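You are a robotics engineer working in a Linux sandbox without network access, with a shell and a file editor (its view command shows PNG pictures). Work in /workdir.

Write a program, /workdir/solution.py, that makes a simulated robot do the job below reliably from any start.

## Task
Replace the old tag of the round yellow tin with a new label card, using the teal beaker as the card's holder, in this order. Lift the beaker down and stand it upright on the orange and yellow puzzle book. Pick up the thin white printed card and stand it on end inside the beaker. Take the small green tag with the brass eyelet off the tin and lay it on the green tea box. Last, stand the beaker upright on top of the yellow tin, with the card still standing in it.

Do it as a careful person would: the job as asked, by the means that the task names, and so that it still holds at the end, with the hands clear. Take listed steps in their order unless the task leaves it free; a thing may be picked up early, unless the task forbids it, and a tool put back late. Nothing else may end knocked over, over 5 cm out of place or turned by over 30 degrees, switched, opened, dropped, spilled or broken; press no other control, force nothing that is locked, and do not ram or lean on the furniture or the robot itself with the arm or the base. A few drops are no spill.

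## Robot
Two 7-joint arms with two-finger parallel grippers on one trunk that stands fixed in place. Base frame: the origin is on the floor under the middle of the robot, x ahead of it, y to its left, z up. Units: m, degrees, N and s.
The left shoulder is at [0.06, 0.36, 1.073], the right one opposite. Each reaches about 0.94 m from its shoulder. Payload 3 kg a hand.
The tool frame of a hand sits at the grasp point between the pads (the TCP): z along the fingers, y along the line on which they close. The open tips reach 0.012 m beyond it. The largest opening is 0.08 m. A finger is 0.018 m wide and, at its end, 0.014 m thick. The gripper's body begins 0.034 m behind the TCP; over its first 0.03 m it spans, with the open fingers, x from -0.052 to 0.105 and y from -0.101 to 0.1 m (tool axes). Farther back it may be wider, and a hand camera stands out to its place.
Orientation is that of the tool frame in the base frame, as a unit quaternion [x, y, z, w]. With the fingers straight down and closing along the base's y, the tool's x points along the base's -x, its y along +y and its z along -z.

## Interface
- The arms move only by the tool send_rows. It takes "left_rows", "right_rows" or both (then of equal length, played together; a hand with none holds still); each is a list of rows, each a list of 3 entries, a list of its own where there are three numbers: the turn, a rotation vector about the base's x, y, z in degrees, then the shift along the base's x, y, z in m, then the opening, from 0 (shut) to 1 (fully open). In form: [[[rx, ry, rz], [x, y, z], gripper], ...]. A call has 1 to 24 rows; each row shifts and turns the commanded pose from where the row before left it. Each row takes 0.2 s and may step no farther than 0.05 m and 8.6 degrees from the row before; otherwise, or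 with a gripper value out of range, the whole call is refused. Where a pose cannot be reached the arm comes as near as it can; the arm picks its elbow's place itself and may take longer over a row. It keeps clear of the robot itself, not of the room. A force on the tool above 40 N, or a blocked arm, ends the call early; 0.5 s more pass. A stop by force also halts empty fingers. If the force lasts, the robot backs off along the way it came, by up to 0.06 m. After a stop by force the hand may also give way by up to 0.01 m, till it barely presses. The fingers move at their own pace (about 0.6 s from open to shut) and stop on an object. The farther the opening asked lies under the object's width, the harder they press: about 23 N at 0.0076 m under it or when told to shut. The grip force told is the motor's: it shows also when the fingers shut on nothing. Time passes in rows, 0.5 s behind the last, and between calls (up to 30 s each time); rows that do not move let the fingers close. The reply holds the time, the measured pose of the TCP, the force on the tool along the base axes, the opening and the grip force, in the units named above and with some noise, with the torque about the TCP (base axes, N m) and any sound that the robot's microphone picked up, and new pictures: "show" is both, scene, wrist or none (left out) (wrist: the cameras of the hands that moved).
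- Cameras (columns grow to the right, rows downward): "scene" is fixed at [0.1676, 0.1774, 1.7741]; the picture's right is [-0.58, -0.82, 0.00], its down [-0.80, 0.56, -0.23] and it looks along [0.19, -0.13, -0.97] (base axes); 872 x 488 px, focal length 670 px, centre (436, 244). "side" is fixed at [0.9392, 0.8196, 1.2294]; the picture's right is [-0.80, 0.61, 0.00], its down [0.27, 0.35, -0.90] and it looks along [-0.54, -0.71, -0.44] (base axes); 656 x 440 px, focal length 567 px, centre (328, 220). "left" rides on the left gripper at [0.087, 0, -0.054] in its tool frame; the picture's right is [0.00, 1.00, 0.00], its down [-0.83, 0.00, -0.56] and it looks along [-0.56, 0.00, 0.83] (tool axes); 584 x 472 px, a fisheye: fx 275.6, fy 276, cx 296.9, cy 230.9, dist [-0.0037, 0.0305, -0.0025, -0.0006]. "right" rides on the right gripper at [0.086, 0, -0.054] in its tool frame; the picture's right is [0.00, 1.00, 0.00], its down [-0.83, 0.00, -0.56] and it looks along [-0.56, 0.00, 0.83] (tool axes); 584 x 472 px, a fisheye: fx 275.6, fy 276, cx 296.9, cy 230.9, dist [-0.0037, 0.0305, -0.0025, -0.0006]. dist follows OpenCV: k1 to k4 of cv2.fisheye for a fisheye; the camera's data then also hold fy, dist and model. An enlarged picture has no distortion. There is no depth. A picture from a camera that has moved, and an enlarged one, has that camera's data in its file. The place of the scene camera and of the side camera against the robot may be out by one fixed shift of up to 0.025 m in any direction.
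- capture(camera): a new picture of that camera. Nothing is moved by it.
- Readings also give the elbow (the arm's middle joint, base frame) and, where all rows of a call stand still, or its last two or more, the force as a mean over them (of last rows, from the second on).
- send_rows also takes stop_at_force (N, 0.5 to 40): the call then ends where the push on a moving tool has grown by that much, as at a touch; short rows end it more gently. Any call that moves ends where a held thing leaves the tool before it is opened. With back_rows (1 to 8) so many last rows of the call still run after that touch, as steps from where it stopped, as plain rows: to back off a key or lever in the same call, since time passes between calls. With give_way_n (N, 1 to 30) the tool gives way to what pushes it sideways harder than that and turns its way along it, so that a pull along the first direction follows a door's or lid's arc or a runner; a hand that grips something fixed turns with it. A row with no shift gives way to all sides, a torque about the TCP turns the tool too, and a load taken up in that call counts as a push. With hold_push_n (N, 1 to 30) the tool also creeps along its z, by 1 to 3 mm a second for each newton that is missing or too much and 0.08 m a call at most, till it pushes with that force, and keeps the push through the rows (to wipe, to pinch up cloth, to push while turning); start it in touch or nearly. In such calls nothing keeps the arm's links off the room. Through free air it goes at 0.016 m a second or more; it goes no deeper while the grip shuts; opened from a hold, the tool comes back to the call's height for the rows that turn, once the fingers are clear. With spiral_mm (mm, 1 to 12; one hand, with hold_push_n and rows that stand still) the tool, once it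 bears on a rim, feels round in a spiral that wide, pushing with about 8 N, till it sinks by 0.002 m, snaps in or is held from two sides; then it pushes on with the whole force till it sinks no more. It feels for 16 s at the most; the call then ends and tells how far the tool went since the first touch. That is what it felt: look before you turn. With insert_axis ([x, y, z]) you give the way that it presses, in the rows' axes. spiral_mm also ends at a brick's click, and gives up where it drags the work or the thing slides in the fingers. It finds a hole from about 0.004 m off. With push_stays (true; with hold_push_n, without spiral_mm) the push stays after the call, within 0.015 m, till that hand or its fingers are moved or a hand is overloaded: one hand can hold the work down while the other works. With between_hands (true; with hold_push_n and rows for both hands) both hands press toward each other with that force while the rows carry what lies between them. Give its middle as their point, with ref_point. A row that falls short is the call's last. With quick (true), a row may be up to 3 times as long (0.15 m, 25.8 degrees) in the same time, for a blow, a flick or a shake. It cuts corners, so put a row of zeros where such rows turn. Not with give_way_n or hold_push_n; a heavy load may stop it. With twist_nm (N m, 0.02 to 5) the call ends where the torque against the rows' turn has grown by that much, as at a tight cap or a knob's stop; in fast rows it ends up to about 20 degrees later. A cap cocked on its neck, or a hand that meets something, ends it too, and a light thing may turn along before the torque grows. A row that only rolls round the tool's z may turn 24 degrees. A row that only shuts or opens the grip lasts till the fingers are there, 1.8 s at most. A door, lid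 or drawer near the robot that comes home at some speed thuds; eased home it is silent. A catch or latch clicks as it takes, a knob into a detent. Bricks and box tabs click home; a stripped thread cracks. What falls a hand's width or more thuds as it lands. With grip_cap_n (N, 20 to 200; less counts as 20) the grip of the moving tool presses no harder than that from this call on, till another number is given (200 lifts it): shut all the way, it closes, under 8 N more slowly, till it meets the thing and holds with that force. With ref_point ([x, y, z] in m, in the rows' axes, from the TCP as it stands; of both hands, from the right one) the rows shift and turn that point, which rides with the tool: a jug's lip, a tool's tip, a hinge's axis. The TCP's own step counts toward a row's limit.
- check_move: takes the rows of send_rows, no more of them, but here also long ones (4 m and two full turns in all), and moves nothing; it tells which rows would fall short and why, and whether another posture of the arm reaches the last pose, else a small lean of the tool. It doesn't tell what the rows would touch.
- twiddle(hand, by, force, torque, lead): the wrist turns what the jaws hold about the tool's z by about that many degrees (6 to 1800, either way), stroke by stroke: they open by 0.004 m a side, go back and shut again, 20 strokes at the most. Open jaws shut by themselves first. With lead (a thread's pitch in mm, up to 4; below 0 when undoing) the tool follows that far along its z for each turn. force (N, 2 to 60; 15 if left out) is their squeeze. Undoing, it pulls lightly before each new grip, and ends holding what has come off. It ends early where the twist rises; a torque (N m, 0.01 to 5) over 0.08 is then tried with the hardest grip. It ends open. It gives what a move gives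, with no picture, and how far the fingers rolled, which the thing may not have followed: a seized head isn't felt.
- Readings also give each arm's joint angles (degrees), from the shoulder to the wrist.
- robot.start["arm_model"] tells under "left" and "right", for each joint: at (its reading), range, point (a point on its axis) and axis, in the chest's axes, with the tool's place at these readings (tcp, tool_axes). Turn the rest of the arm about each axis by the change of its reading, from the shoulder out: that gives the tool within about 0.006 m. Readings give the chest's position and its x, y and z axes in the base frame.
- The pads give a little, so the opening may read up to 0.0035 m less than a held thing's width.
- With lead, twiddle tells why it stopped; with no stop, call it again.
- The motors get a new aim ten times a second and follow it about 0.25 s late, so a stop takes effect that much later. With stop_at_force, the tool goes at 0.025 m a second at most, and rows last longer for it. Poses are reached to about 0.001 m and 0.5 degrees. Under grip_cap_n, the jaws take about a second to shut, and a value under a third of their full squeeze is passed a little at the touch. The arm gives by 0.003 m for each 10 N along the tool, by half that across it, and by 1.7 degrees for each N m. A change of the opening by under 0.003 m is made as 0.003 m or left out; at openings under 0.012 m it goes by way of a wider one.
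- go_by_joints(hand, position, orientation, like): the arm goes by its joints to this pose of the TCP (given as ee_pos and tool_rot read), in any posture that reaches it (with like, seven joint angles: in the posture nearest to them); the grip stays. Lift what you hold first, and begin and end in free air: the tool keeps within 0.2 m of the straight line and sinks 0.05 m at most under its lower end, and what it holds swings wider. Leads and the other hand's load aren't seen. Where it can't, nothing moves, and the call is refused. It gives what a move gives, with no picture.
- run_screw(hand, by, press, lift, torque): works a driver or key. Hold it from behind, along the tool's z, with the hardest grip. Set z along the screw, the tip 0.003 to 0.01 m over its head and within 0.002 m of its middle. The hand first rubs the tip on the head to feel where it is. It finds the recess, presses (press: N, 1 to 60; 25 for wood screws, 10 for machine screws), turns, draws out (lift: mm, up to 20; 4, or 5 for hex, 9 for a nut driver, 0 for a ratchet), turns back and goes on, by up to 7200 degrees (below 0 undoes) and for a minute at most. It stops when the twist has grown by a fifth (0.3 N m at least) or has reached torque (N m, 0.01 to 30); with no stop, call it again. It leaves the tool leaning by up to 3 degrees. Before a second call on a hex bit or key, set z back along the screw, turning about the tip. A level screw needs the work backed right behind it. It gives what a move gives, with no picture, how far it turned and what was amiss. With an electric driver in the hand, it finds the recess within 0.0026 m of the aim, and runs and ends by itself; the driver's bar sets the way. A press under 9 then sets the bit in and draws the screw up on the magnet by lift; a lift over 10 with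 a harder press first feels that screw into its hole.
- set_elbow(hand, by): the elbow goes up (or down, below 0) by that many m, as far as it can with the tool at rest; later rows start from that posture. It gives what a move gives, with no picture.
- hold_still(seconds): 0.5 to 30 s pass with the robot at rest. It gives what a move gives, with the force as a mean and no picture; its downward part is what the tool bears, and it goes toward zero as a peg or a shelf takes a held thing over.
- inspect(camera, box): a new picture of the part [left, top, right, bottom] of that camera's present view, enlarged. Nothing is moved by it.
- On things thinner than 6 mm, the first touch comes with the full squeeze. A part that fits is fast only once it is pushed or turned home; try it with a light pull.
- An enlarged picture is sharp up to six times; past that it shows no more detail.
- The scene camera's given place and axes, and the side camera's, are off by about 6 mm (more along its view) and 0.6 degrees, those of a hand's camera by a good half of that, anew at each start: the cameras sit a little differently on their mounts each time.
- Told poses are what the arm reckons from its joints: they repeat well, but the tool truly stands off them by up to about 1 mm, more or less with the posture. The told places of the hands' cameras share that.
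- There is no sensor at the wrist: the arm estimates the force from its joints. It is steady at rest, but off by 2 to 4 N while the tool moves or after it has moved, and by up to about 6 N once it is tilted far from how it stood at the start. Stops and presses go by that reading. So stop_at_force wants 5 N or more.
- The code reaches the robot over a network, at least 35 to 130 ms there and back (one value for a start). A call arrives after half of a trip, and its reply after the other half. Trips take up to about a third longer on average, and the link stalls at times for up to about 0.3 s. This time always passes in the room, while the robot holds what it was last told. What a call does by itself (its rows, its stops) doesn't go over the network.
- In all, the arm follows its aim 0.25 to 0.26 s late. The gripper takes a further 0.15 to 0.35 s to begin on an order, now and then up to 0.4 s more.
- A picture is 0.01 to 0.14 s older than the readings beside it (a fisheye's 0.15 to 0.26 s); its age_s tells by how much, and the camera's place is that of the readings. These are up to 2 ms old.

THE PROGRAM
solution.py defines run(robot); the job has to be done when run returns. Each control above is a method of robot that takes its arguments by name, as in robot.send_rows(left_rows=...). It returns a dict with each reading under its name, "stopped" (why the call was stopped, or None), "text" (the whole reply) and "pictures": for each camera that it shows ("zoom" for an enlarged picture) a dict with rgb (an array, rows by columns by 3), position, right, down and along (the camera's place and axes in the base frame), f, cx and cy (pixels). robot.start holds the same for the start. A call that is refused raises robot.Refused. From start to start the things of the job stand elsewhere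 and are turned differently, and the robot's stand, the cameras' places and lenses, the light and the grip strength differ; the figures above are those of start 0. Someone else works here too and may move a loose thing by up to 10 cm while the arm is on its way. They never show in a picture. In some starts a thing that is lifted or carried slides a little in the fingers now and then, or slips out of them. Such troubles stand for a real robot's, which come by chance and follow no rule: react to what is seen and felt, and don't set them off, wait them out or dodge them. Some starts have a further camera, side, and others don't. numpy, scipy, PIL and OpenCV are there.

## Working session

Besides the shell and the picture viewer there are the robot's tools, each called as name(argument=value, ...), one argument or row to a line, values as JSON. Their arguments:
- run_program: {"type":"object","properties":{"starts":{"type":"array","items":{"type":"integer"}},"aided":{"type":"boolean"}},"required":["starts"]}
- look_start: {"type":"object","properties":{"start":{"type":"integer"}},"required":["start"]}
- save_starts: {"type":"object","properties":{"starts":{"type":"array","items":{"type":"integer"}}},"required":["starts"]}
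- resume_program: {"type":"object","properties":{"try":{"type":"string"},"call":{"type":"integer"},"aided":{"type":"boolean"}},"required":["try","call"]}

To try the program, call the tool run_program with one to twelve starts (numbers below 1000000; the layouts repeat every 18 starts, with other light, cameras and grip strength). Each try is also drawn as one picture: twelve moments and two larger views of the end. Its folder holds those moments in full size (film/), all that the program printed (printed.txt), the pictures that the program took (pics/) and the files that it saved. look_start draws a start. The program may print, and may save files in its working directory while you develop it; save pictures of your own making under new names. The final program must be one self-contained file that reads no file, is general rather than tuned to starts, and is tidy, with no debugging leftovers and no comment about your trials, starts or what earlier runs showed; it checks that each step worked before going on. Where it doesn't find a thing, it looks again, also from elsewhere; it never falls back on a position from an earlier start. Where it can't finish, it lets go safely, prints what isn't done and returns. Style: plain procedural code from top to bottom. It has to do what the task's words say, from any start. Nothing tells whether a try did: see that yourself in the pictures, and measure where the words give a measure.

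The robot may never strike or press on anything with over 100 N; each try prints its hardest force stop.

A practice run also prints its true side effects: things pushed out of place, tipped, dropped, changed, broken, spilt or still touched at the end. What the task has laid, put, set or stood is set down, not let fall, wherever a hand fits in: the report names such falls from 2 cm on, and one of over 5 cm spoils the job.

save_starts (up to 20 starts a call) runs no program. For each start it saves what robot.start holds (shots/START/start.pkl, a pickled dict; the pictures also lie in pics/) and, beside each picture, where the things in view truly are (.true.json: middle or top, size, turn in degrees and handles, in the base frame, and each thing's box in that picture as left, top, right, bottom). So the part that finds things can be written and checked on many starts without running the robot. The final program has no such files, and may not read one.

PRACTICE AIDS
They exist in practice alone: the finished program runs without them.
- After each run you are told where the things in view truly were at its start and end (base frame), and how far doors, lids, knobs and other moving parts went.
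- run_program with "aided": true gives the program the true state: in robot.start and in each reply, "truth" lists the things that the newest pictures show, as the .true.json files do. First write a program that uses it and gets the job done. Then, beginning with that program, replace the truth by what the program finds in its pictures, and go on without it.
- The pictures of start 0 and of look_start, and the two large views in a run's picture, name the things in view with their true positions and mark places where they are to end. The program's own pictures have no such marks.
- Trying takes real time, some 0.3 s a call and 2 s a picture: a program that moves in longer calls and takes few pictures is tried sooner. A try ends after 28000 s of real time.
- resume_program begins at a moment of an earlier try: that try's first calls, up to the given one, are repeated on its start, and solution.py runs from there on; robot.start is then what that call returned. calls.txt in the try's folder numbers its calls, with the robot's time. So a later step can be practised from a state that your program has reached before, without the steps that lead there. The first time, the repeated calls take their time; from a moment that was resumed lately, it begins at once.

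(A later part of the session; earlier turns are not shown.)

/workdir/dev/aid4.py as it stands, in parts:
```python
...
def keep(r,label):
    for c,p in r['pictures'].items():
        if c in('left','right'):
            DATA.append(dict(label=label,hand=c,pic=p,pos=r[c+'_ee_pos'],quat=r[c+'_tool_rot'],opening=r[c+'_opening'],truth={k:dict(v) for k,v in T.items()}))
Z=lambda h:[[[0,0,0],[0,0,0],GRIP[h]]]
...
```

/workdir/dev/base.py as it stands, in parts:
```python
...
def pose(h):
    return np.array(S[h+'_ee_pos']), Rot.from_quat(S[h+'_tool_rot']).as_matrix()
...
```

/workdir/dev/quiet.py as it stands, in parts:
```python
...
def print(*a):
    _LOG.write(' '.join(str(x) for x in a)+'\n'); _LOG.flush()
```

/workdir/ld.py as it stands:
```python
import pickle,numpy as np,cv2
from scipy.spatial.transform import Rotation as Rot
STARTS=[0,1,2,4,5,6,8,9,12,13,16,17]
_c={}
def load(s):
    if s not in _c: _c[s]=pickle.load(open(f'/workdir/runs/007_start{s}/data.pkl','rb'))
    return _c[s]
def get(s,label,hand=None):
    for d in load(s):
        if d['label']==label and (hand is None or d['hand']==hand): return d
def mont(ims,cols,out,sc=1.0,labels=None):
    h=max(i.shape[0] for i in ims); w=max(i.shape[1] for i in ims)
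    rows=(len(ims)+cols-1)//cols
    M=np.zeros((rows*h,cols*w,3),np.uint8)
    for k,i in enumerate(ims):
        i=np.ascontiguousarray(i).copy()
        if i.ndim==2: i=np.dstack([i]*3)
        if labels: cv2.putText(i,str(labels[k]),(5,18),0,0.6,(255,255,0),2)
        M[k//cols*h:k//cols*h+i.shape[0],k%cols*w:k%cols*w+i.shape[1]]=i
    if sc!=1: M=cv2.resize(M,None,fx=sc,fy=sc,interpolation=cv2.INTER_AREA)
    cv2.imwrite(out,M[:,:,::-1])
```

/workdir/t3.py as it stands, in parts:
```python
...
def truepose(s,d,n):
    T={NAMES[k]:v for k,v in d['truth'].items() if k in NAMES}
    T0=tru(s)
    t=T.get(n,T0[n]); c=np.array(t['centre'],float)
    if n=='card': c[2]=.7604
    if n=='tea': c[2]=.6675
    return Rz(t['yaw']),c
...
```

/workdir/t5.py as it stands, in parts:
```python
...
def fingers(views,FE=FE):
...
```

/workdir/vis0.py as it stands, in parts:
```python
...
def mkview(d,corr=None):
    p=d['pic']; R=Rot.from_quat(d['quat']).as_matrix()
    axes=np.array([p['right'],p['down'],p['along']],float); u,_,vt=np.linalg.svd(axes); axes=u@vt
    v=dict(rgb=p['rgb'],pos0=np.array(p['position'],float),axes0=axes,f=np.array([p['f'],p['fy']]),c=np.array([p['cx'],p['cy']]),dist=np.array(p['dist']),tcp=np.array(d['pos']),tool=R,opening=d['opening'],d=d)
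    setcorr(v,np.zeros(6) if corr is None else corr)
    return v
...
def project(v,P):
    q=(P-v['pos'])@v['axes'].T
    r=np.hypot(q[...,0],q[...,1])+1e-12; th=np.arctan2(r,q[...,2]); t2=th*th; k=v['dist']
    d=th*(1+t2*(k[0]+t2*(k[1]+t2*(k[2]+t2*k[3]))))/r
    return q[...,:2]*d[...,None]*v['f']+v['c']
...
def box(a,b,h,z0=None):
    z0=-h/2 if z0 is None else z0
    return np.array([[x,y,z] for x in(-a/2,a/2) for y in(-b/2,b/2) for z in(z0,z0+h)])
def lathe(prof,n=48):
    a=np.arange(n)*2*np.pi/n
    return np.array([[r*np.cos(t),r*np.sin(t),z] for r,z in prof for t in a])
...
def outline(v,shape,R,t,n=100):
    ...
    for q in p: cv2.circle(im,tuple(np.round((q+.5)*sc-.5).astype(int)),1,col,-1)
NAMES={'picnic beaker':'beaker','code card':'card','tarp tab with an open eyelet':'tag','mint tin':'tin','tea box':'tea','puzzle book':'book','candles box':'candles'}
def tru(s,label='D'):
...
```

View /workdir/v/a.png

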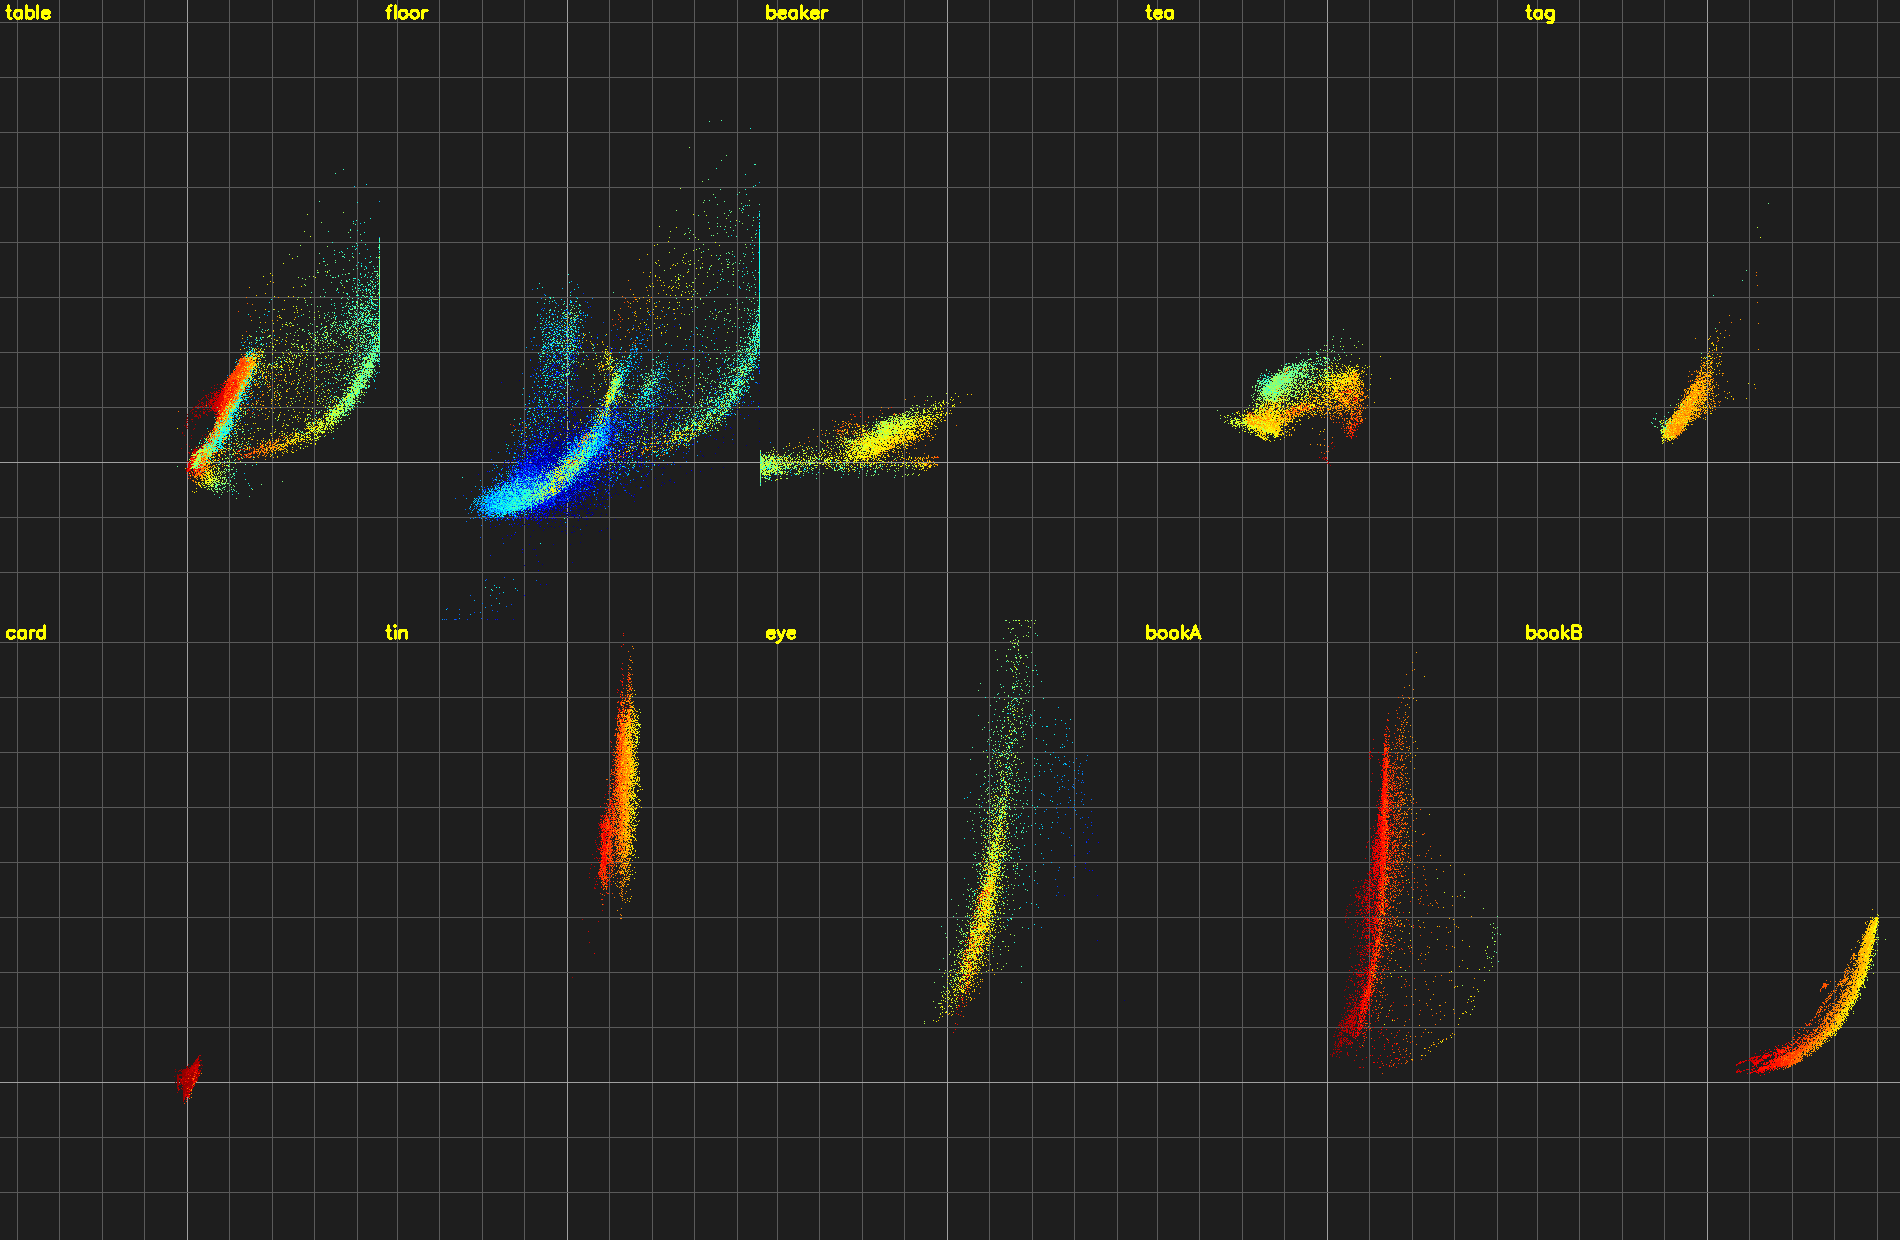

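```bash
cd /workdir; cat > t8.py <<'E'
from vis0 import *
from t3 import truepose
import pickle
C=pickle.load(open('corr.pkl','rb'))
SH={'beaker':[lathe([(.0275,-.05),(.035,.05)])],'tin':[lathe([(.035,-.025),(.035,.022),(.032,.025)])],'tag':[box(.06,.05,.004,-.007),lathe([(.01,-.003),(.0065,.007)])],'book':[box(.14,.14,.008)+[.03,0,0],box(.06,.14,.008)+[-.07,0,0]],'card':[box(.085,.055,.0008)]}
ims=[]
for s,l,h,n,sz in[(5,'b2near','left','beaker',130),(5,'b1after','left','beaker',90),(5,'tagnear','left','tag',80),(5,'b2held','left','tin',60),(5,'tagafter','left','tag',50),(5,'b1held','left','book',150),(5,'b2held','left','beaker',160),(5,'cardlow','right','card',140)]:
    v=mkview(get(s,l,h),C[s,h]); R,t=truepose(s,v['d'],n); sc=470/(2*sz); c=project(v,t); o=np.round(c-sz).astype(int)
    M=np.array([[sc,0,-o[0]*sc],[0,sc,-o[1]*sc]]); im=cv2.warpAffine(v['rgb'],M,(470,470),flags=cv2.INTER_CUBIC); im=(255*(im/255)**.8).astype(np.uint8)
    for S in SH[n]:
        X,p,_=outline(v,S,R,t,70)
        for q in p: cv2.circle(im,tuple(np.round((q-o)*sc).astype(int)),1,(255,0,255),-1)
    ims.append(im)
mont(ims,4,'v/a.png')
E
python t8.py; python - <<'E'
import pickle,numpy as np
s=pickle.load(open('/workdir/shots/0/start.pkl','rb'))
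m=s['arm_model']
for h in m: print(h,m[h])
E
```

```text
left {'at': [-20.96, -17.7, 1.85, 138.23, 0.65, 59.48, -19.54], 'range': [[-164.0, 164.0], [-99.0, 99.0], [-164.0, 164.0], [6.0, 174.0], [-164.0, 164.0], [-33.0, 179.0], [-209.0, 119.0]], 'point': [[0.06, 0.36, 0.0], [0.06, 0.36, 0.0], [-0.0297, 0.3256, 0.301], [0.0446, 0.3512, 0.3261], [0.3961, 0.4749, 0.202], [0.3961, 0.4749, 0.202], [0.479, 0.5043, 0.095]], 'axis': [[0.0, 0.0, -1.0], [-0.3578, 0.9338, 0.0], [0.2838, 0.1087, -0.9527], [-0.3288, 0.9443, 0.0098], [-0.8117, -0.2879, 0.5082], [-0.3343, 0.9425, 0.0], [0.0003, 0.0001, 1.0]], 'slides': [False, False, False, False, False, False, False], 'tcp': [0.479, 0.5043, -0.005], 'tool_axes': [[-1.0, 0.0002, 0.0003], [0.0002, 1.0, -0.0001], [-0.0003, -0.0001, -1.0]]}
right {'at': [28.79, 11.38, 5.01, 100.11, -1.05, 68.6, 34.08], 'range': [[-164.0, 164.0], [-99.0, 99.0], [-164.0, 164.0], [6.0, 174.0], [-164.0, 164.0], [-33.0, 179.0], [-209.0, 119.0]], 'point': [[0.06, -0.36, 0.0], [0.06, -0.36, 0.0], [0.1147, -0.33, 0.3098], [0.1818, -0.2849, 0.2936], [0.5036, -0.0689, 0.2299], [0.5036, -0.0689, 0.2299], [0.5764, -0.0196, 0.1228]], 'axis': [[0.0, 0.0, 1.0], [-0.4816, 0.8764, 0.0], [0.173, 0.095, 0.9803], [-0.5548, 0.8318, 0.0172], [0.7708, 0.5217, -0.3657], [-0.5604, 0.8282, 0.0001], [-0.0008, -0.0004, -1.0]], 'slides': [False, False, False, False, False, False, False], 'tcp': [0.5764, -0.0197, 0.0228], 'tool_axes': [[-1.0, -0.0001, 0.0008], [-0.0001, 1.0, -0.0004], [-0.0008, -0.0004, -1.0]]}
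```

View /workdir/v/a.png

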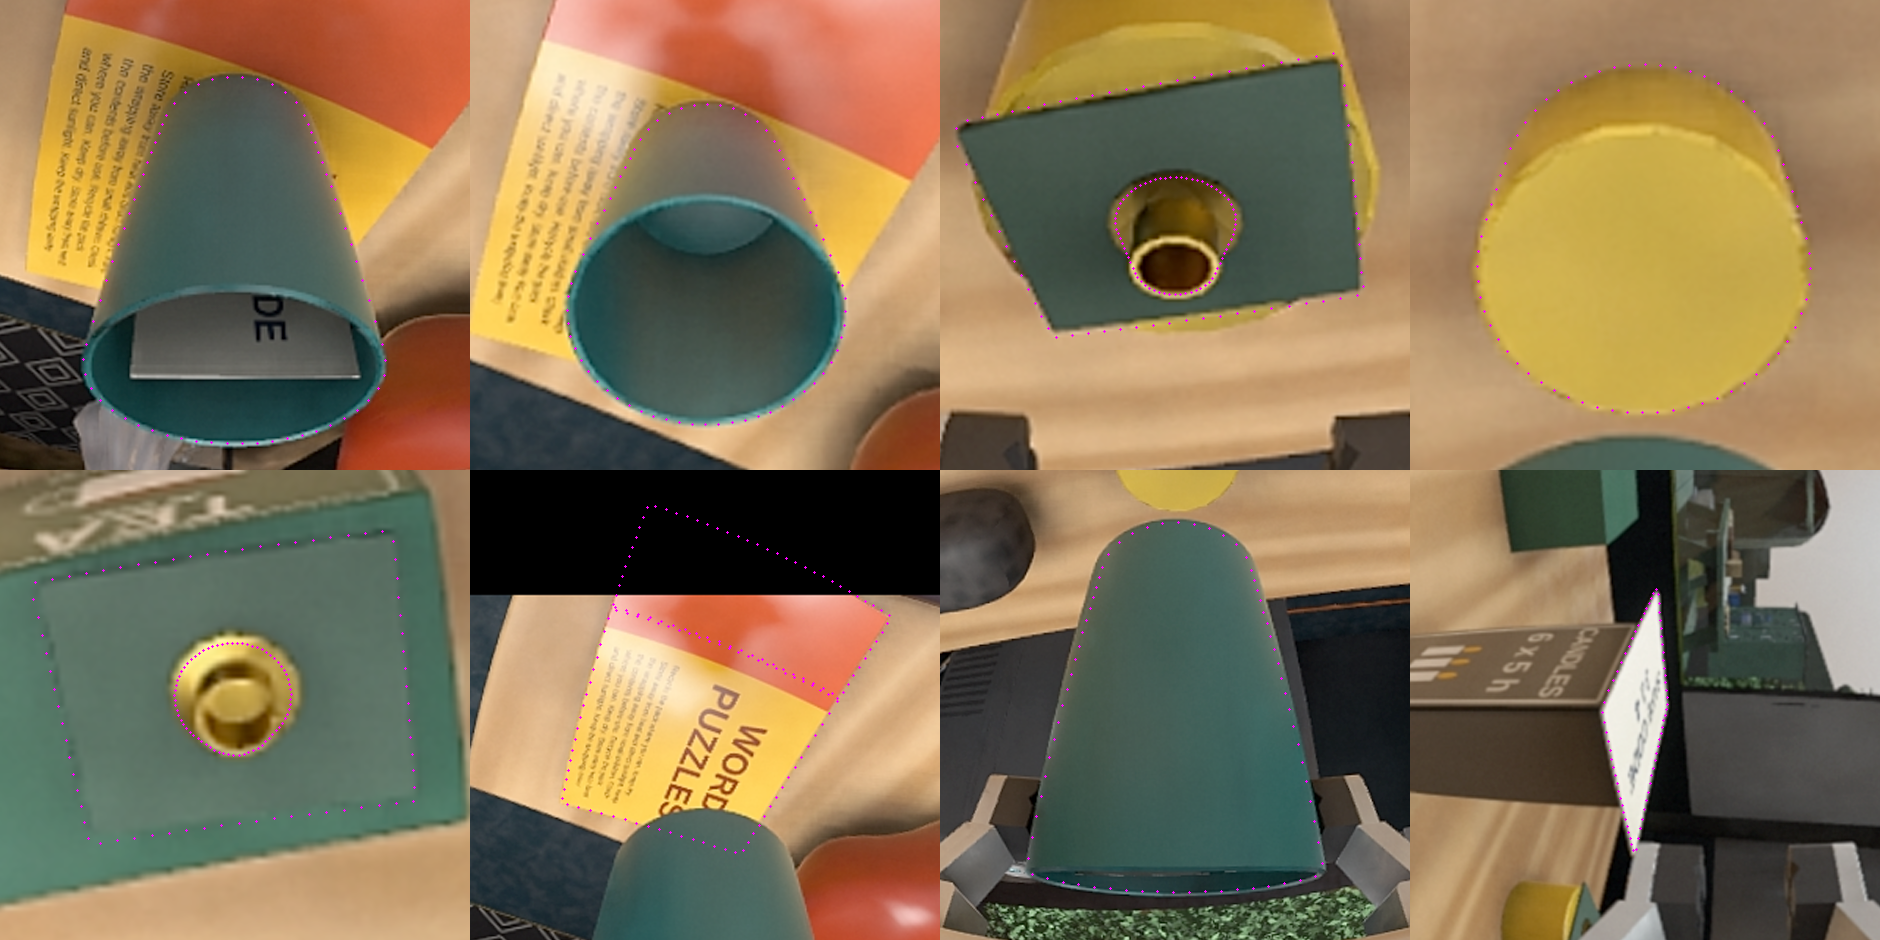

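```bash
mkdir -p /workdir/src; cd /workdir; cat > src/p0_head.py <<'E'
"""Re-label the yellow tin: beaker onto the book, card into the beaker, old tag
onto the tea box, beaker with the card onto the tin.

Everything is found with the two hand cameras, by fitting the known outline of
each thing to the edges of its colour. Lengths are in m, angles in degrees.
"""
import cv2
import numpy as np
from scipy import ndimage
from scipy.spatial.transform import Rotation

UP = np.array([0.0, 0.0, 1.0])
DOWN = np.diag([-1.0, 1.0, -1.0])
HANDS = ("left", "right")
SHOULDER = {"left": np.array([0.06, 0.36, 1.073]), "right": np.array([0.06, -0.36, 1.073])}
WORKSPACE = np.array([[0.2, -0.7, 0.5], [1.0, 0.75, 0.95]])

state = {}


class GiveUp(Exception):
    """A step cannot be finished."""


# ---------------------------------------------------------------- geometry

def unit(vector):
    return vector / np.linalg.norm(vector, axis=-1, keepdims=True)


def turn(axis, angle):
    return Rotation.from_euler(axis, angle, degrees=True).as_matrix()


def heading(vector):
    return np.degrees(np.arctan2(vector[1], vector[0]))


def direction(angle):
    return turn("z", angle)[:, 0]


def wrap(angle, period=360):
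    return (angle + period / 2) % period - period / 2


def lean(vector):
    """Angle between a unit vector and the vertical."""
    return np.degrees(np.arccos(np.clip(vector[2], -1, 1)))


def apart(a, b):
    """Horizontal distance."""
    return np.linalg.norm((a - b)[..., :2], axis=-1)


def block(length, width, height, x=0.0, z=0.0):
    return np.array([[x + i * length / 2, j * width / 2, z + k * height / 2]
                     for i in (-1, 1) for j in (-1, 1) for k in (-1, 1)])


def lathe(*profile):
    angles = np.linspace(0, 2 * np.pi, 48, endpoint=False)
    return np.array([[r * np.cos(a), r * np.sin(a), z] for r, z in profile for a in angles])


# Each thing is a list of convex parts round its middle, each with its colour.
PARTS = {
    "beaker": [(lathe((0.0273, -0.05), (0.035, 0.05)), "green")],
    "tin": [(lathe((0.033, -0.025), (0.035, -0.023), (0.035, 0.023), (0.033, 0.025)), "yellow")],
    "tea box": [(block(0.1, 0.065, 0.075), "green")],
    "book": [(block(0.13, 0.138, 0.002, 0.034, 0.003), "yellow"), (block(0.068, 0.138, 0.002, -0.065, 0.003), "orange")],
    "card": [(block(0.085, 0.055, 0.0008), "white")],
    "tag": [(lathe((0.011, 0.0015), (0.007, 0.012)), "brass"), (block(0.06, 0.05, 0.002), "green")],
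}
FLAT = [turn("z", yaw) for yaw in range(0, 180, 15)]
LYING = [turn("z", yaw) @ turn("y", 85.6) for yaw in range(0, 360, 20)]
TURNS = {
    "beaker": [np.eye(3)] + LYING,
    "tin": [np.eye(3)],
    "tea box": FLAT,
    "book": FLAT + [turn("z", 180) @ flat for flat in FLAT],
    "card": FLAT,
    "tag": FLAT,
}

E
cat > src/p1_see.py <<'E'

# ---------------------------------------------------------------- pictures

def project(view, points):
    local = (points - view["eye"]) @ view["axes"].T
    radius = np.hypot(local[..., 0], local[..., 1]) + 1e-9
    angle = np.arctan2(radius, local[..., 2])
    bent = angle * np.polyval([*view["dist"][::-1], 1.0], angle ** 2)
    return local[..., :2] * (bent / radius)[..., None] * view["focal"] + view["centre"]


def sample(image, pixels):
    """Values of an image at pixels of any array shape; zero outside."""
    flat = pixels.reshape(-1, 2).astype(np.float32)
    padded = np.pad(flat, ((0, -len(flat) % 256), (0, 0))).reshape(-1, 256, 2)
    values = cv2.remap(image, padded, None, cv2.INTER_LINEAR).reshape(-1, *image.shape[2:])
    return values[:len(flat)].reshape(pixels.shape[:-1] + image.shape[2:])


def ramp(value, zero, one):
    return np.clip((value - zero) / (one - zero), 0, 1)


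def chroma(rgb):
    """Log ratios of red to green and of green to blue, and the log brightness."""
    red, green, blue = np.moveaxis(np.log(cv2.GaussianBlur(rgb.astype(np.float32), (0, 0), 0.8) + 5), 2, 0)
    return red - green, green - blue, green


def colour_cast(views):
    """The camera's cast, judged by the wood of the table."""
    warm, gold, light = np.concatenate([chroma(view["rgb"]) for view in views], axis=1)
    wood = (abs(warm - 0.3) < 0.2) & (abs(gold - 0.36) < 0.24) & (light > 4.5)
    if wood.mean() < 0.03:
        return 0.0, 0.0
    return float(np.median(warm[wood])) - 0.27, float(np.median(gold[wood])) - 0.34


def develop(view):
    """Apply the camera's calibration, and rate every pixel for each colour."""
    shift, cast = state["cameras"][view["hand"]]
    view["eye"] = view["told eye"] + shift @ view["axes"]
    warm, gold, light = chroma(view["rgb"])
    warm, gold = warm - cast[0], gold - cast[1]
    off_wood = gold - 1.3 * warm
    rows, columns = np.indices(light.shape)
    lens = np.hypot(columns - view["centre"][0], rows - view["centre"][1]) < 305
    colours = {
        "green": ramp(off_wood, 0.06, 0.18) * ramp(warm, 0.16, 0.06) * ramp(gold, -0.12, -0.05)
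        * ramp(light, 2.9, 3.3) * ramp(light, 5.2, 5.0),
        "yellow": ramp(off_wood, 0.1, 0.28) * ramp(warm, 0.04, 0.12) * ramp(light, 4.1, 4.4),
        "brass": ramp(gold, 0.4, 0.6) * ramp(off_wood, 0.0, 0.2) * ramp(warm, -0.04, 0.08),
        "orange": ramp(off_wood, -0.14, -0.26) * ramp(light + warm, 4.7, 5.0),
        "white": ramp(np.hypot(warm, gold), 0.24, 0.14) * ramp(light, 4.7, 5.1),
        "wood": ramp(abs(off_wood - 0.02), 0.2, 0.13) * ramp(warm, 0.06, 0.12) * ramp(light, 4.1, 4.4),
        "free": lens & (rows < 315),
    }
    view["colours"] = {name: value.astype(np.float32) for name, value in colours.items()}
    view["linear"] = (view["rgb"].astype(np.float32) / 255) ** 2.2
    return view


def raw_view(reply, hand):
    picture = reply["pictures"][hand]
    left, _, right = np.linalg.svd(np.array([picture[axis] for axis in ("right", "down", "along")], float))
    return {
        "hand": hand, "rgb": picture["rgb"], "axes": left @ right,
        "eye": np.array(picture["position"], float), "told eye": np.array(picture["position"], float),
        "focal": np.array([picture["f"], picture["fy"]]), "centre": np.array([picture["cx"], picture["cy"]]),
        "dist": np.array(picture["dist"], float),
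        "tcp": np.array(reply[hand + "_ee_pos"]), "tool": Rotation.from_quat(reply[hand + "_tool_rot"]).as_matrix(),
    }


# Edges of an open finger in tool axes (mm): two ends, and whether it is known which side is lighter.
FINGER_EDGES = [
    ((9, 49.4, 8), (9, 49.4, -5), True), ((7, 48.5, -6.5), (-7, 48.5, -6.5), True),
    ((9, 54.6, -5), (9, 54.6, 8), False), ((9, 66.3, -21.5), (9, 57, -7.5), False),
    ((9, 67, -31), (9, 67, -24), False), ((9, 54, 9.3), (9, 42, 9.3), False), ((9, 5, -33.6), (9, 38, -33.6), False),
]


def camera_shift(views):
    """How far a hand camera sits off its told place, judged by where it sees its own open fingers."""
    view = views[0]
    grey = np.mean([np.log(each["rgb"].mean(axis=2) + 20) for each in views], axis=0).astype(np.float32)
    first, last, signed = (np.array(column) for column in zip(*FINGER_EDGES))
    points = np.linspace(first, last, 8).reshape(-1, 3) / 1000
    ways = np.tile(last - first, (8, 1)) / 1e5
    points = np.vstack([points, points * [1, -1, 1]]) @ view["tool"].T + view["tcp"]
    ways = np.vstack([ways, ways * [-1, 1, -1]]) @ view["tool"].T
    normals = unit(project(view, points + ways) - project(view, points))[:, ::-1] * [1, -1]
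    best = np.zeros(3)
    for step, blur in ((0.0018, 3.0), (0.0004, 1.5), (0.0001, 1.0)):
        smooth = cv2.GaussianBlur(grey, (0, 0), blur)
        slope = np.dstack([cv2.Sobel(smooth, -1, 1, 0), cv2.Sobel(smooth, -1, 0, 1)]) * blur * 0.47
        shifts = best + np.mgrid[-8:9, -8:9, -8:9].reshape(3, -1).T * step
        pixels = project(view, points - (shifts @ view["axes"])[:, None])
        edge = np.tanh((sample(slope, pixels) * normals).sum(axis=2))
        best = shifts[np.where(np.tile(signed, 16), 2 * edge, abs(edge)).mean(axis=1).argmax()]
    return best


# ---------------------------------------------------------------- finding things in pictures

def outline(view, corners, count):
    """Evenly spread points on the outline of a convex body, and the way outward at each."""
    sight = corners - view["eye"]
    ahead = unit(sight.mean(axis=0))
    across = unit(np.cross(ahead, view["axes"][1] + 0.01))
    flat = np.stack([sight @ across, sight @ np.cross(ahead, across)], axis=1) / np.maximum(sight @ ahead, 0.01)[:, None]
    first = cv2.convexHull((flat * 1000).astype(np.float32), returnPoints=False).ravel()
    last = np.roll(first, -1)
    lengths = np.linalg.norm(flat[last] - flat[first], axis=1)
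    marks = (np.arange(count) + 0.5) * lengths.sum() / count
    side = np.searchsorted(lengths.cumsum(), marks)
    ways = (corners[last] - corners[first])[side]
    points = corners[last[side]] - ways * ((lengths.cumsum()[side] - marks) / lengths[side])[:, None]
    outward = unit(np.cross(points - view["eye"], ways))
    return points, outward * np.sign(((points - corners.mean(axis=0)) * outward).sum())


def likeness(name, views, axes, middles, margin):
    """For each middle, 0 to 1: does the thing's colour lie just inside its outline there, and not just outside?"""
    scores = []
    for corners, colour in PARTS[name]:
        total, seen = 0.0, 0.0
        for view in views:
            points, outward = outline(view, corners @ axes.T + middles[0], 28)
            gap = max(margin, 2.2 * np.linalg.norm(middles[0] - view["eye"]) / view["focal"][0])
            pixels = project(view, np.stack([points - gap * outward, points + gap * outward]) + (middles - middles[0])[:, None, None])
            inside, outside = np.moveaxis(sample(view["colours"][colour], pixels), 1, 0)
            free = sample(view["colours"]["free"], pixels[:, 1])
            total = total + (inside * (1 - 0.7 * outside) * free).mean(axis=1)
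            seen = seen + free.mean(axis=1)
        scores.append(total / np.maximum(seen, 0.6 * len(views)))
    return np.prod(scores, axis=0) ** (1 / len(scores))


def edge_offsets(view, colour, pixels, normals, reach):
    """Along each normal: how far off the border of the colour lies (pixels), and how clear it is."""
    steps = np.arange(-reach - 4, reach + 5)
    profile = sample(view["colours"][colour], pixels[:, None] + steps[:, None] * normals[:, None])
    drop = ndimage.correlate1d(profile, np.array([1, 1, 1, 0.5, 0, -0.5, -1, -1, -1]) / 3.5)[:, 4:-4]
    best = (drop * (1 - 0.4 * (steps[4:-4] / reach) ** 2)).argmax(axis=1)
    offsets = steps[4:-4][best].astype(float)
    for _ in range(2):
        line = sample(view["linear"], pixels[:, None] + (offsets[:, None] + np.arange(-3, 4))[..., None] * normals[:, None])
        contrast = line[:, :1] - line[:, -1:]
        share = ((line[:, 1:-1] - line[:, -1:]) * contrast).sum(axis=2) / ((contrast ** 2).sum(axis=2) + 1e-8)
        offsets += np.clip(share, 0, 1).sum(axis=1) - 2.5
    visible = np.linalg.norm(line[:, 0] ** 0.45 - line[:, -1] ** 0.45, axis=1)
    inside_picture = (line[:, -1].sum(axis=1) > 0) & (pixels[:, 1] > 5)
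    return offsets, ramp(drop[np.arange(len(best)), best], 0.25, 0.6) * ramp(visible, 0.03, 0.1) * inside_picture


def fit(name, views, axes, middle, sway=0.3):
    """Refine a pose till the outline lies on the edges; sway is how much tilt to expect."""
    stiffness = np.diag(1 / np.array([*np.radians([sway, sway, 20]), 0.02, 0.02, 0.02]) ** 2)
    change = np.zeros(6)
    for span in (0.014, 0.01, 0.007, 0.004, 0.002, 0.002):
        slopes, offsets, weights, scales = [], [], [], []
        for view in views:
            pixel_size = np.linalg.norm(middle - view["eye"]) / view["focal"][0]
            for corners, colour in PARTS[name]:
                points, outward = outline(view, corners @ axes.T + middle, 70)
                pixels = project(view, points)
                normals = (project(view, points + 1e-4 * outward) - pixels) / 1e-4
                gain = np.linalg.norm(normals, axis=1)
                reach = int(max(3, span / pixel_size))
                offset, clear = edge_offsets(view, colour, pixels, normals / gain[:, None], reach)
                slopes.append(np.hstack([np.cross(points - middle, outward), outward]))
                offsets.append(offset / gain)
                weights.append(0.1 * clear / (pixel_size ** 2 + 0.0003 ** 2))
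                scales.append(reach / gain / 3.5)
        slopes, offsets, weights, scales = (np.concatenate(each) for each in (slopes, offsets, weights, scales))
        step = np.zeros(6)
        for _ in range(6):
            trust = weights / (1 + ((offsets - slopes @ step) / scales) ** 2) ** 2
            step = np.linalg.solve(slopes.T @ (slopes * trust[:, None]) + stiffness,
                                   slopes.T @ (trust * offsets) - stiffness @ change)
        change += step
        axes, middle = Rotation.from_rotvec(step[:3]).as_matrix() @ axes, middle + step[3:]
    return {"axes": axes, "middle": middle, "score": likeness(name, views, axes, middle[None], 0.002)[0]}


def search(name, views, box, turns=None):
    """The best fitting pose of a thing whose middle lies in the box, or None."""
    grid = np.stack(np.meshgrid(*(np.arange(low, high + 0.005, 0.01) for low, high in box.T), indexing="ij"), axis=-1)
    total, seen = 0.0, 0.0
    for view in views:
        pixels = project(view, grid)
        free = sample(view["colours"]["free"], pixels)
        total, seen = total + free * sample(view["colours"][PARTS[name][0][1]], pixels), seen + free
    coloured = total > 0.55 * np.maximum(seen, 0.6 * len(views))
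    spots = grid[ndimage.binary_dilation(coloured, iterations=2)]
    cells = np.unique(np.floor(spots / 0.06), axis=0, return_inverse=True)[1].ravel()
    guesses = []
    for cell in np.unique(cells):
        middles = spots[cells == cell]
        middles = middles[np.argsort(np.linalg.norm(middles - middles.mean(axis=0), axis=1))]
        for axes in turns or TURNS[name]:
            scores = likeness(name, views, axes, middles, 0.006)
            guesses.append((scores.max(), axes, middles[scores.argmax()]))
    guesses.sort(key=lambda guess: -guess[0])
    poses = [fit(name, views, axes, middle) for _, axes, middle in guesses[:6]]
    return max(poses, key=lambda pose: pose["score"], default=None)

E
cat > ev.py <<'E'
import sys,time,pickle,ld
from ld import *
for f in('p0_head','p1_see'): exec(open(f'/workdir/src/{f}.py').read())
TN={'beaker':'picnic beaker','card':'code card','tag':'tarp tab with an open eyelet','tin':'mint tin','tea box':'tea box','book':'puzzle book'}
def rv(d): return raw_view({'pictures':{d['hand']:d['pic']},d['hand']+'_ee_pos':d['pos'],d['hand']+'_tool_rot':d['quat']},d['hand'])
def setup(s):
    ld._c.clear(); state['cameras']={}
    for h in HANDS:
        V=[rv(get(s,l,h)) for l in 'ABD']; state['cameras'][h]=(camera_shift(V),colour_cast(V))
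def V(s,*keys):
    return [develop(rv(get(s,*k.split(':')))) for k in keys]
def true(s,l,n):
    t=get(s,l.split(':')[0])['truth'].get(TN[n]) or get(s,'D')['truth'][TN[n]]; c=np.array(t['centre'],float)
    if n=='card' and abs(c[2]-.76)<.001: c[2]=.7604
    if n=='tea box': c[2]=.6675
    if n=='tag': c[2]-=.005
    return c,t
def rep(s,l,n,p):
    if p is None: return 'None'
    c,t=true(s,l,n); e=(p['middle']-c)*1000
    return f"{e[0]:5.1f}{e[1]:5.1f}{e[2]:5.1f} y{wrap(heading(p['axes'][:,0])-t['yaw'],180) if n not in('beaker','tin') else 0:5.1f} t{lean(p['axes'][:,2]):4.1f} s{p['score']:.2f}"
def overlay(v,n,p,im=None):
    im=v['rgb'].copy() if im is None else im
    for c,_ in PARTS[n]:
        for q in project(v,outline(v,c@p['axes'].T+p['middle'],60)[0]): cv2.circle(im,tuple(np.round(q).astype(int)),0,(255,0,255),-1)
    return im
E
cat > t9.py <<'E'
from ev import *
for s in STARTS[:int(sys.argv[1])]:
    setup(s); vs=V(s,'A:left','A:right','B:right','D:left'); o=[]
    for n in PARTS:
        t=time.time(); p=search(n,vs,WORKSPACE); o.append(f'{n[:4]}:'+rep(s,'D',n,p)+f' {time.time()-t:.0f}s')
    print(s,' | '.join(o),flush=True)
E
python t9.py 4
```

```text
0 beak: -2.4 -1.9 -0.3 y  0.0 t 0.0 s0.75 5s | tin: -1.7 -2.9 -3.2 y  0.0 t 0.0 s0.61 0s | tea : -3.2 -2.6 -0.2 y  0.2 t 0.0 s0.61 3s | book:  0.3 -1.9  2.9 y  0.1 t 0.0 s0.90 13s | card: -2.1 -1.7  1.1 y  0.1 t 0.0 s0.99 5s | tag: -1.6 -1.7  0.9 y -0.6 t 0.0 s0.86 7s
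1 beak:  2.4  6.7-69.3 y  0.0 t85.6 s0.69 8s | tin:-403.6-549.2-52.2 y  0.0 t 0.0 s0.61 1s | tea : -1.6  3.9  3.9 y  6.8 t 0.0 s0.54 5s | book: -3.4 -1.2-12.5 y -0.2 t 0.1 s0.87 11s | card:  0.1  4.7 -5.6 y -0.0 t 0.0 s0.90 4s | tag:  4.3  4.6 -7.8 y -0.5 t 0.0 s0.74 7s
2 beak:  2.2  1.7 -3.7 y  0.0 t 0.0 s0.71 10s | tin:  5.3 -2.1-10.1 y  0.0 t 0.0 s0.62 0s | tea :  0.7  0.4 -3.8 y  1.5 t 0.0 s0.61 6s | book: -2.7 -2.6 -3.2 y -0.4 t 0.1 s0.93 13s | card:  1.1 -0.2 -3.1 y -0.4 t 0.0 s0.97 6s | tag:  2.5 -1.7 -3.3 y -0.5 t 0.0 s0.88 8s
4 beak: -2.9 -3.1 -0.6 y  0.0 t 0.0 s0.71 8s | tin: -2.4 -3.9 -1.5 y  0.0 t 0.0 s0.64 1s | tea : -3.9 -2.9  0.8 y  0.1 t 0.0 s0.60 6s | book: -1.8 -1.7  7.3 y  0.2 t 0.0 s0.94 15s | card: -2.2 -2.4  2.6 y  0.3 t 0.0 s0.99 5s | tag: -3.9 -2.3  2.2 y  0.7 t 0.0 s0.90 8s
```

```bash
cd /workdir; cat > t10.py <<'E'
from ev import *
ims=[]
def carve(views,table):
    xs=np.arange(.1,1.05,.01); ys=np.arange(-.7,.75,.01); zs=table+np.arange(0,.5,.01)
    grid=np.stack(np.meshgrid(xs,ys,zs,indexing='ij'),-1)
    free=np.zeros(grid.shape[:3])
    for v in views:
        c=v['colours']; w=cv2.erode(c['wood']*c['free'],np.ones((3,3)))
        free+=sample(w,project(v,grid))
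    solid=free<0.5
    return np.cumprod(solid,2).sum(2)*.01
for s in [0,5,6,9,12,13]:
    setup(s); vs=V(s,'A:left','A:right','B:right','B:left','D:left','D:right'); t=time.time()
    H=carve(vs,.63); print(time.time()-t)
    im=cv2.applyColorMap((np.clip(H/.25,0,1)*255).astype(np.uint8),cv2.COLORMAP_JET)[...,::-1]; im[H==0]=0
    ims.append(cv2.resize(np.ascontiguousarray(im),None,fx=4,fy=4,interpolation=cv2.INTER_NEAREST))
    ims.append((vs[2]['colours']['wood'][:380]*255).astype(np.uint8))
mont(ims,4,'v/a.png',.8)
E
python t10.py
```

```text
0.27265238761901855
0.22642970085144043
0.23175048828125
0.25231170654296875
0.23941421508789062
0.2912862300872803
```

View /workdir/v/a.png

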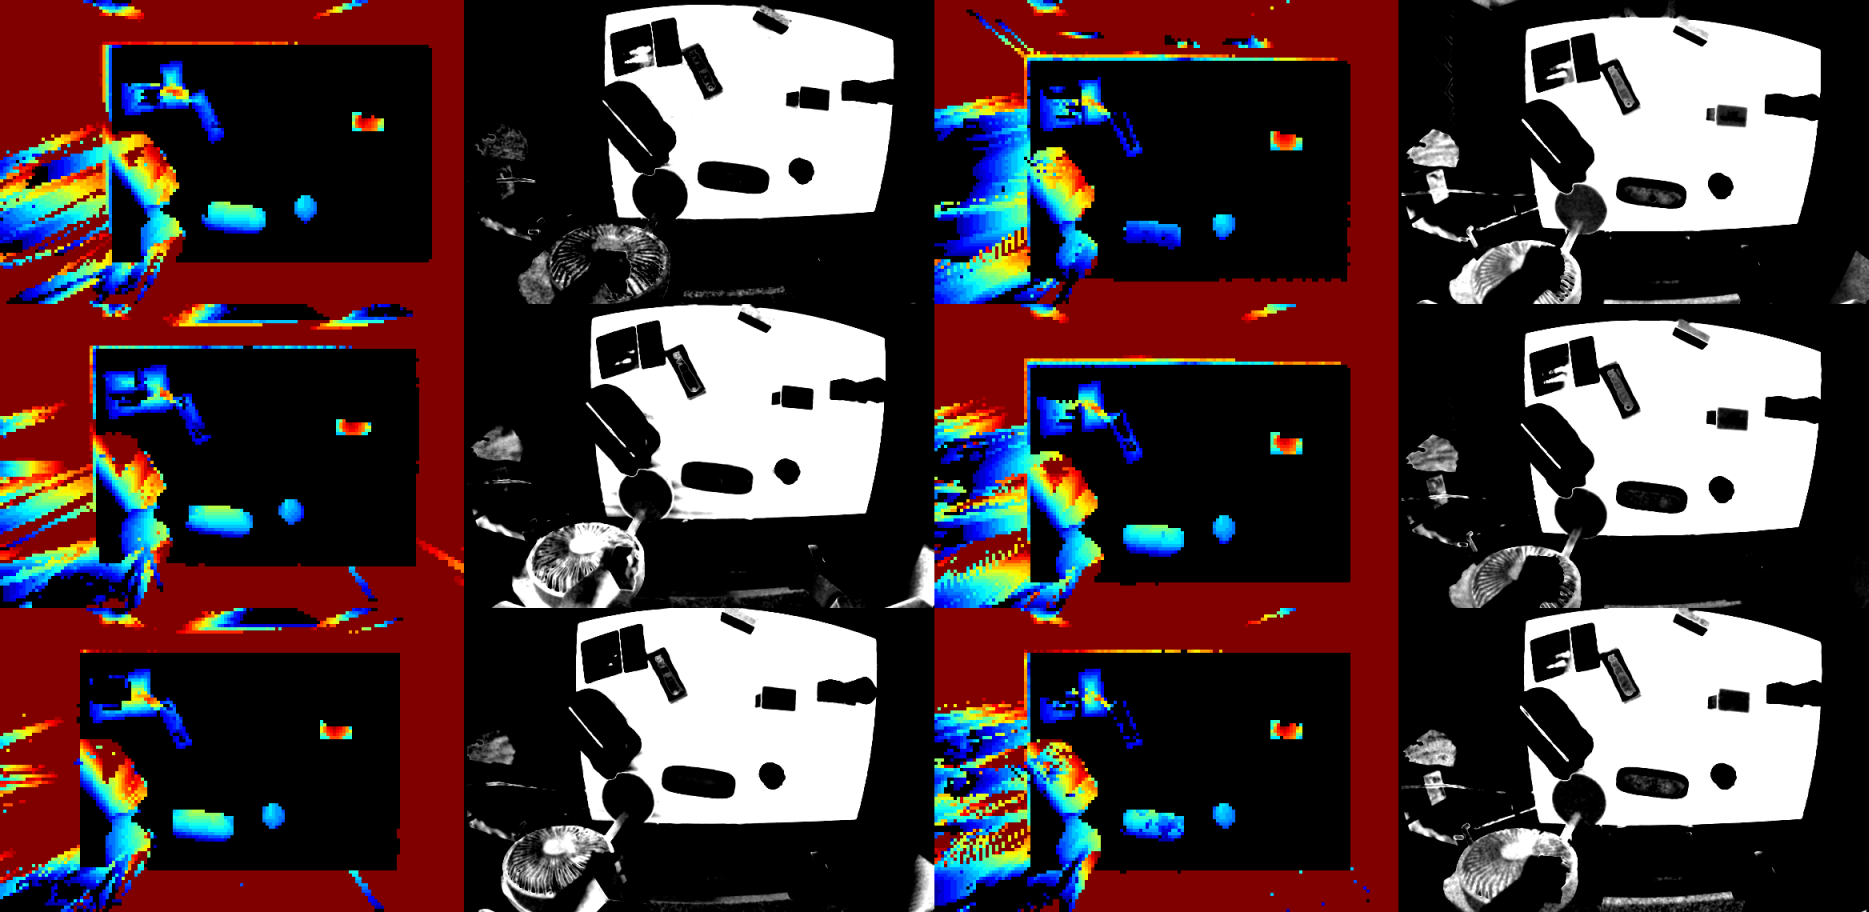

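```bash
cd /workdir; cat > t11.py <<'E'
from ev import *
ims=[]
def wood(v):
    shift,cast=state['cameras'][v['hand']]
    warm,gold,light=chroma(v['rgb']); warm=warm-cast[0]; gold=gold-cast[1]
    w=(abs(gold-1.3*warm-.02)<.13)&(warm>.17)&(light>4.2)&(v['colours']['free']>0)
    level=cv2.GaussianBlur((light*w).astype(np.float32),(0,0),25)/(cv2.GaussianBlur(w.astype(np.float32),(0,0),25)+1e-4)
    w&=light>np.maximum(level-.25,np.median(light[w])-.55)
    w=cv2.morphologyEx(w.astype(np.uint8),cv2.MORPH_OPEN,np.ones((5,5)))
    n,lab,st,_=cv2.connectedComponentsWithStats(w); w=(st[lab,4]>1500)&(lab>0)
    c=v['colours']
    return w.astype(np.float32)
def carve(views,table):
    xs=np.arange(.1,1.05,.01); ys=np.arange(-.7,.75,.01); zs=table+np.arange(0,.5,.01)
    grid=np.stack(np.meshgrid(xs,ys,zs,indexing='ij'),-1)
    free=np.zeros(grid.shape[:3])
    for v in views:
        w=cv2.erode(wood(v),np.ones((3,3)))
        free+=sample(w,project(v,grid))
    solid=free<0.5
    return np.cumprod(solid,2).sum(2)*.01
for s in STARTS:
    setup(s); vs=V(s,'A:left','A:right','B:right','B:left','D:left','D:right'); t=time.time()
    H=carve(vs,.63)
    im=cv2.applyColorMap((np.clip(H/.25,0,1)*255).astype(np.uint8),cv2.COLORMAP_JET)[...,::-1]; im[H==0]=0
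    ims.append(cv2.resize(np.ascontiguousarray(im),None,fx=4,fy=4,interpolation=cv2.INTER_NEAREST))
    if s in(0,5,12,13): ims.append((wood(vs[2])[:380]*255).astype(np.uint8))
mont(ims,4,'v/a.png',.8)
E
python t11.py
```

```text
(no output)
```

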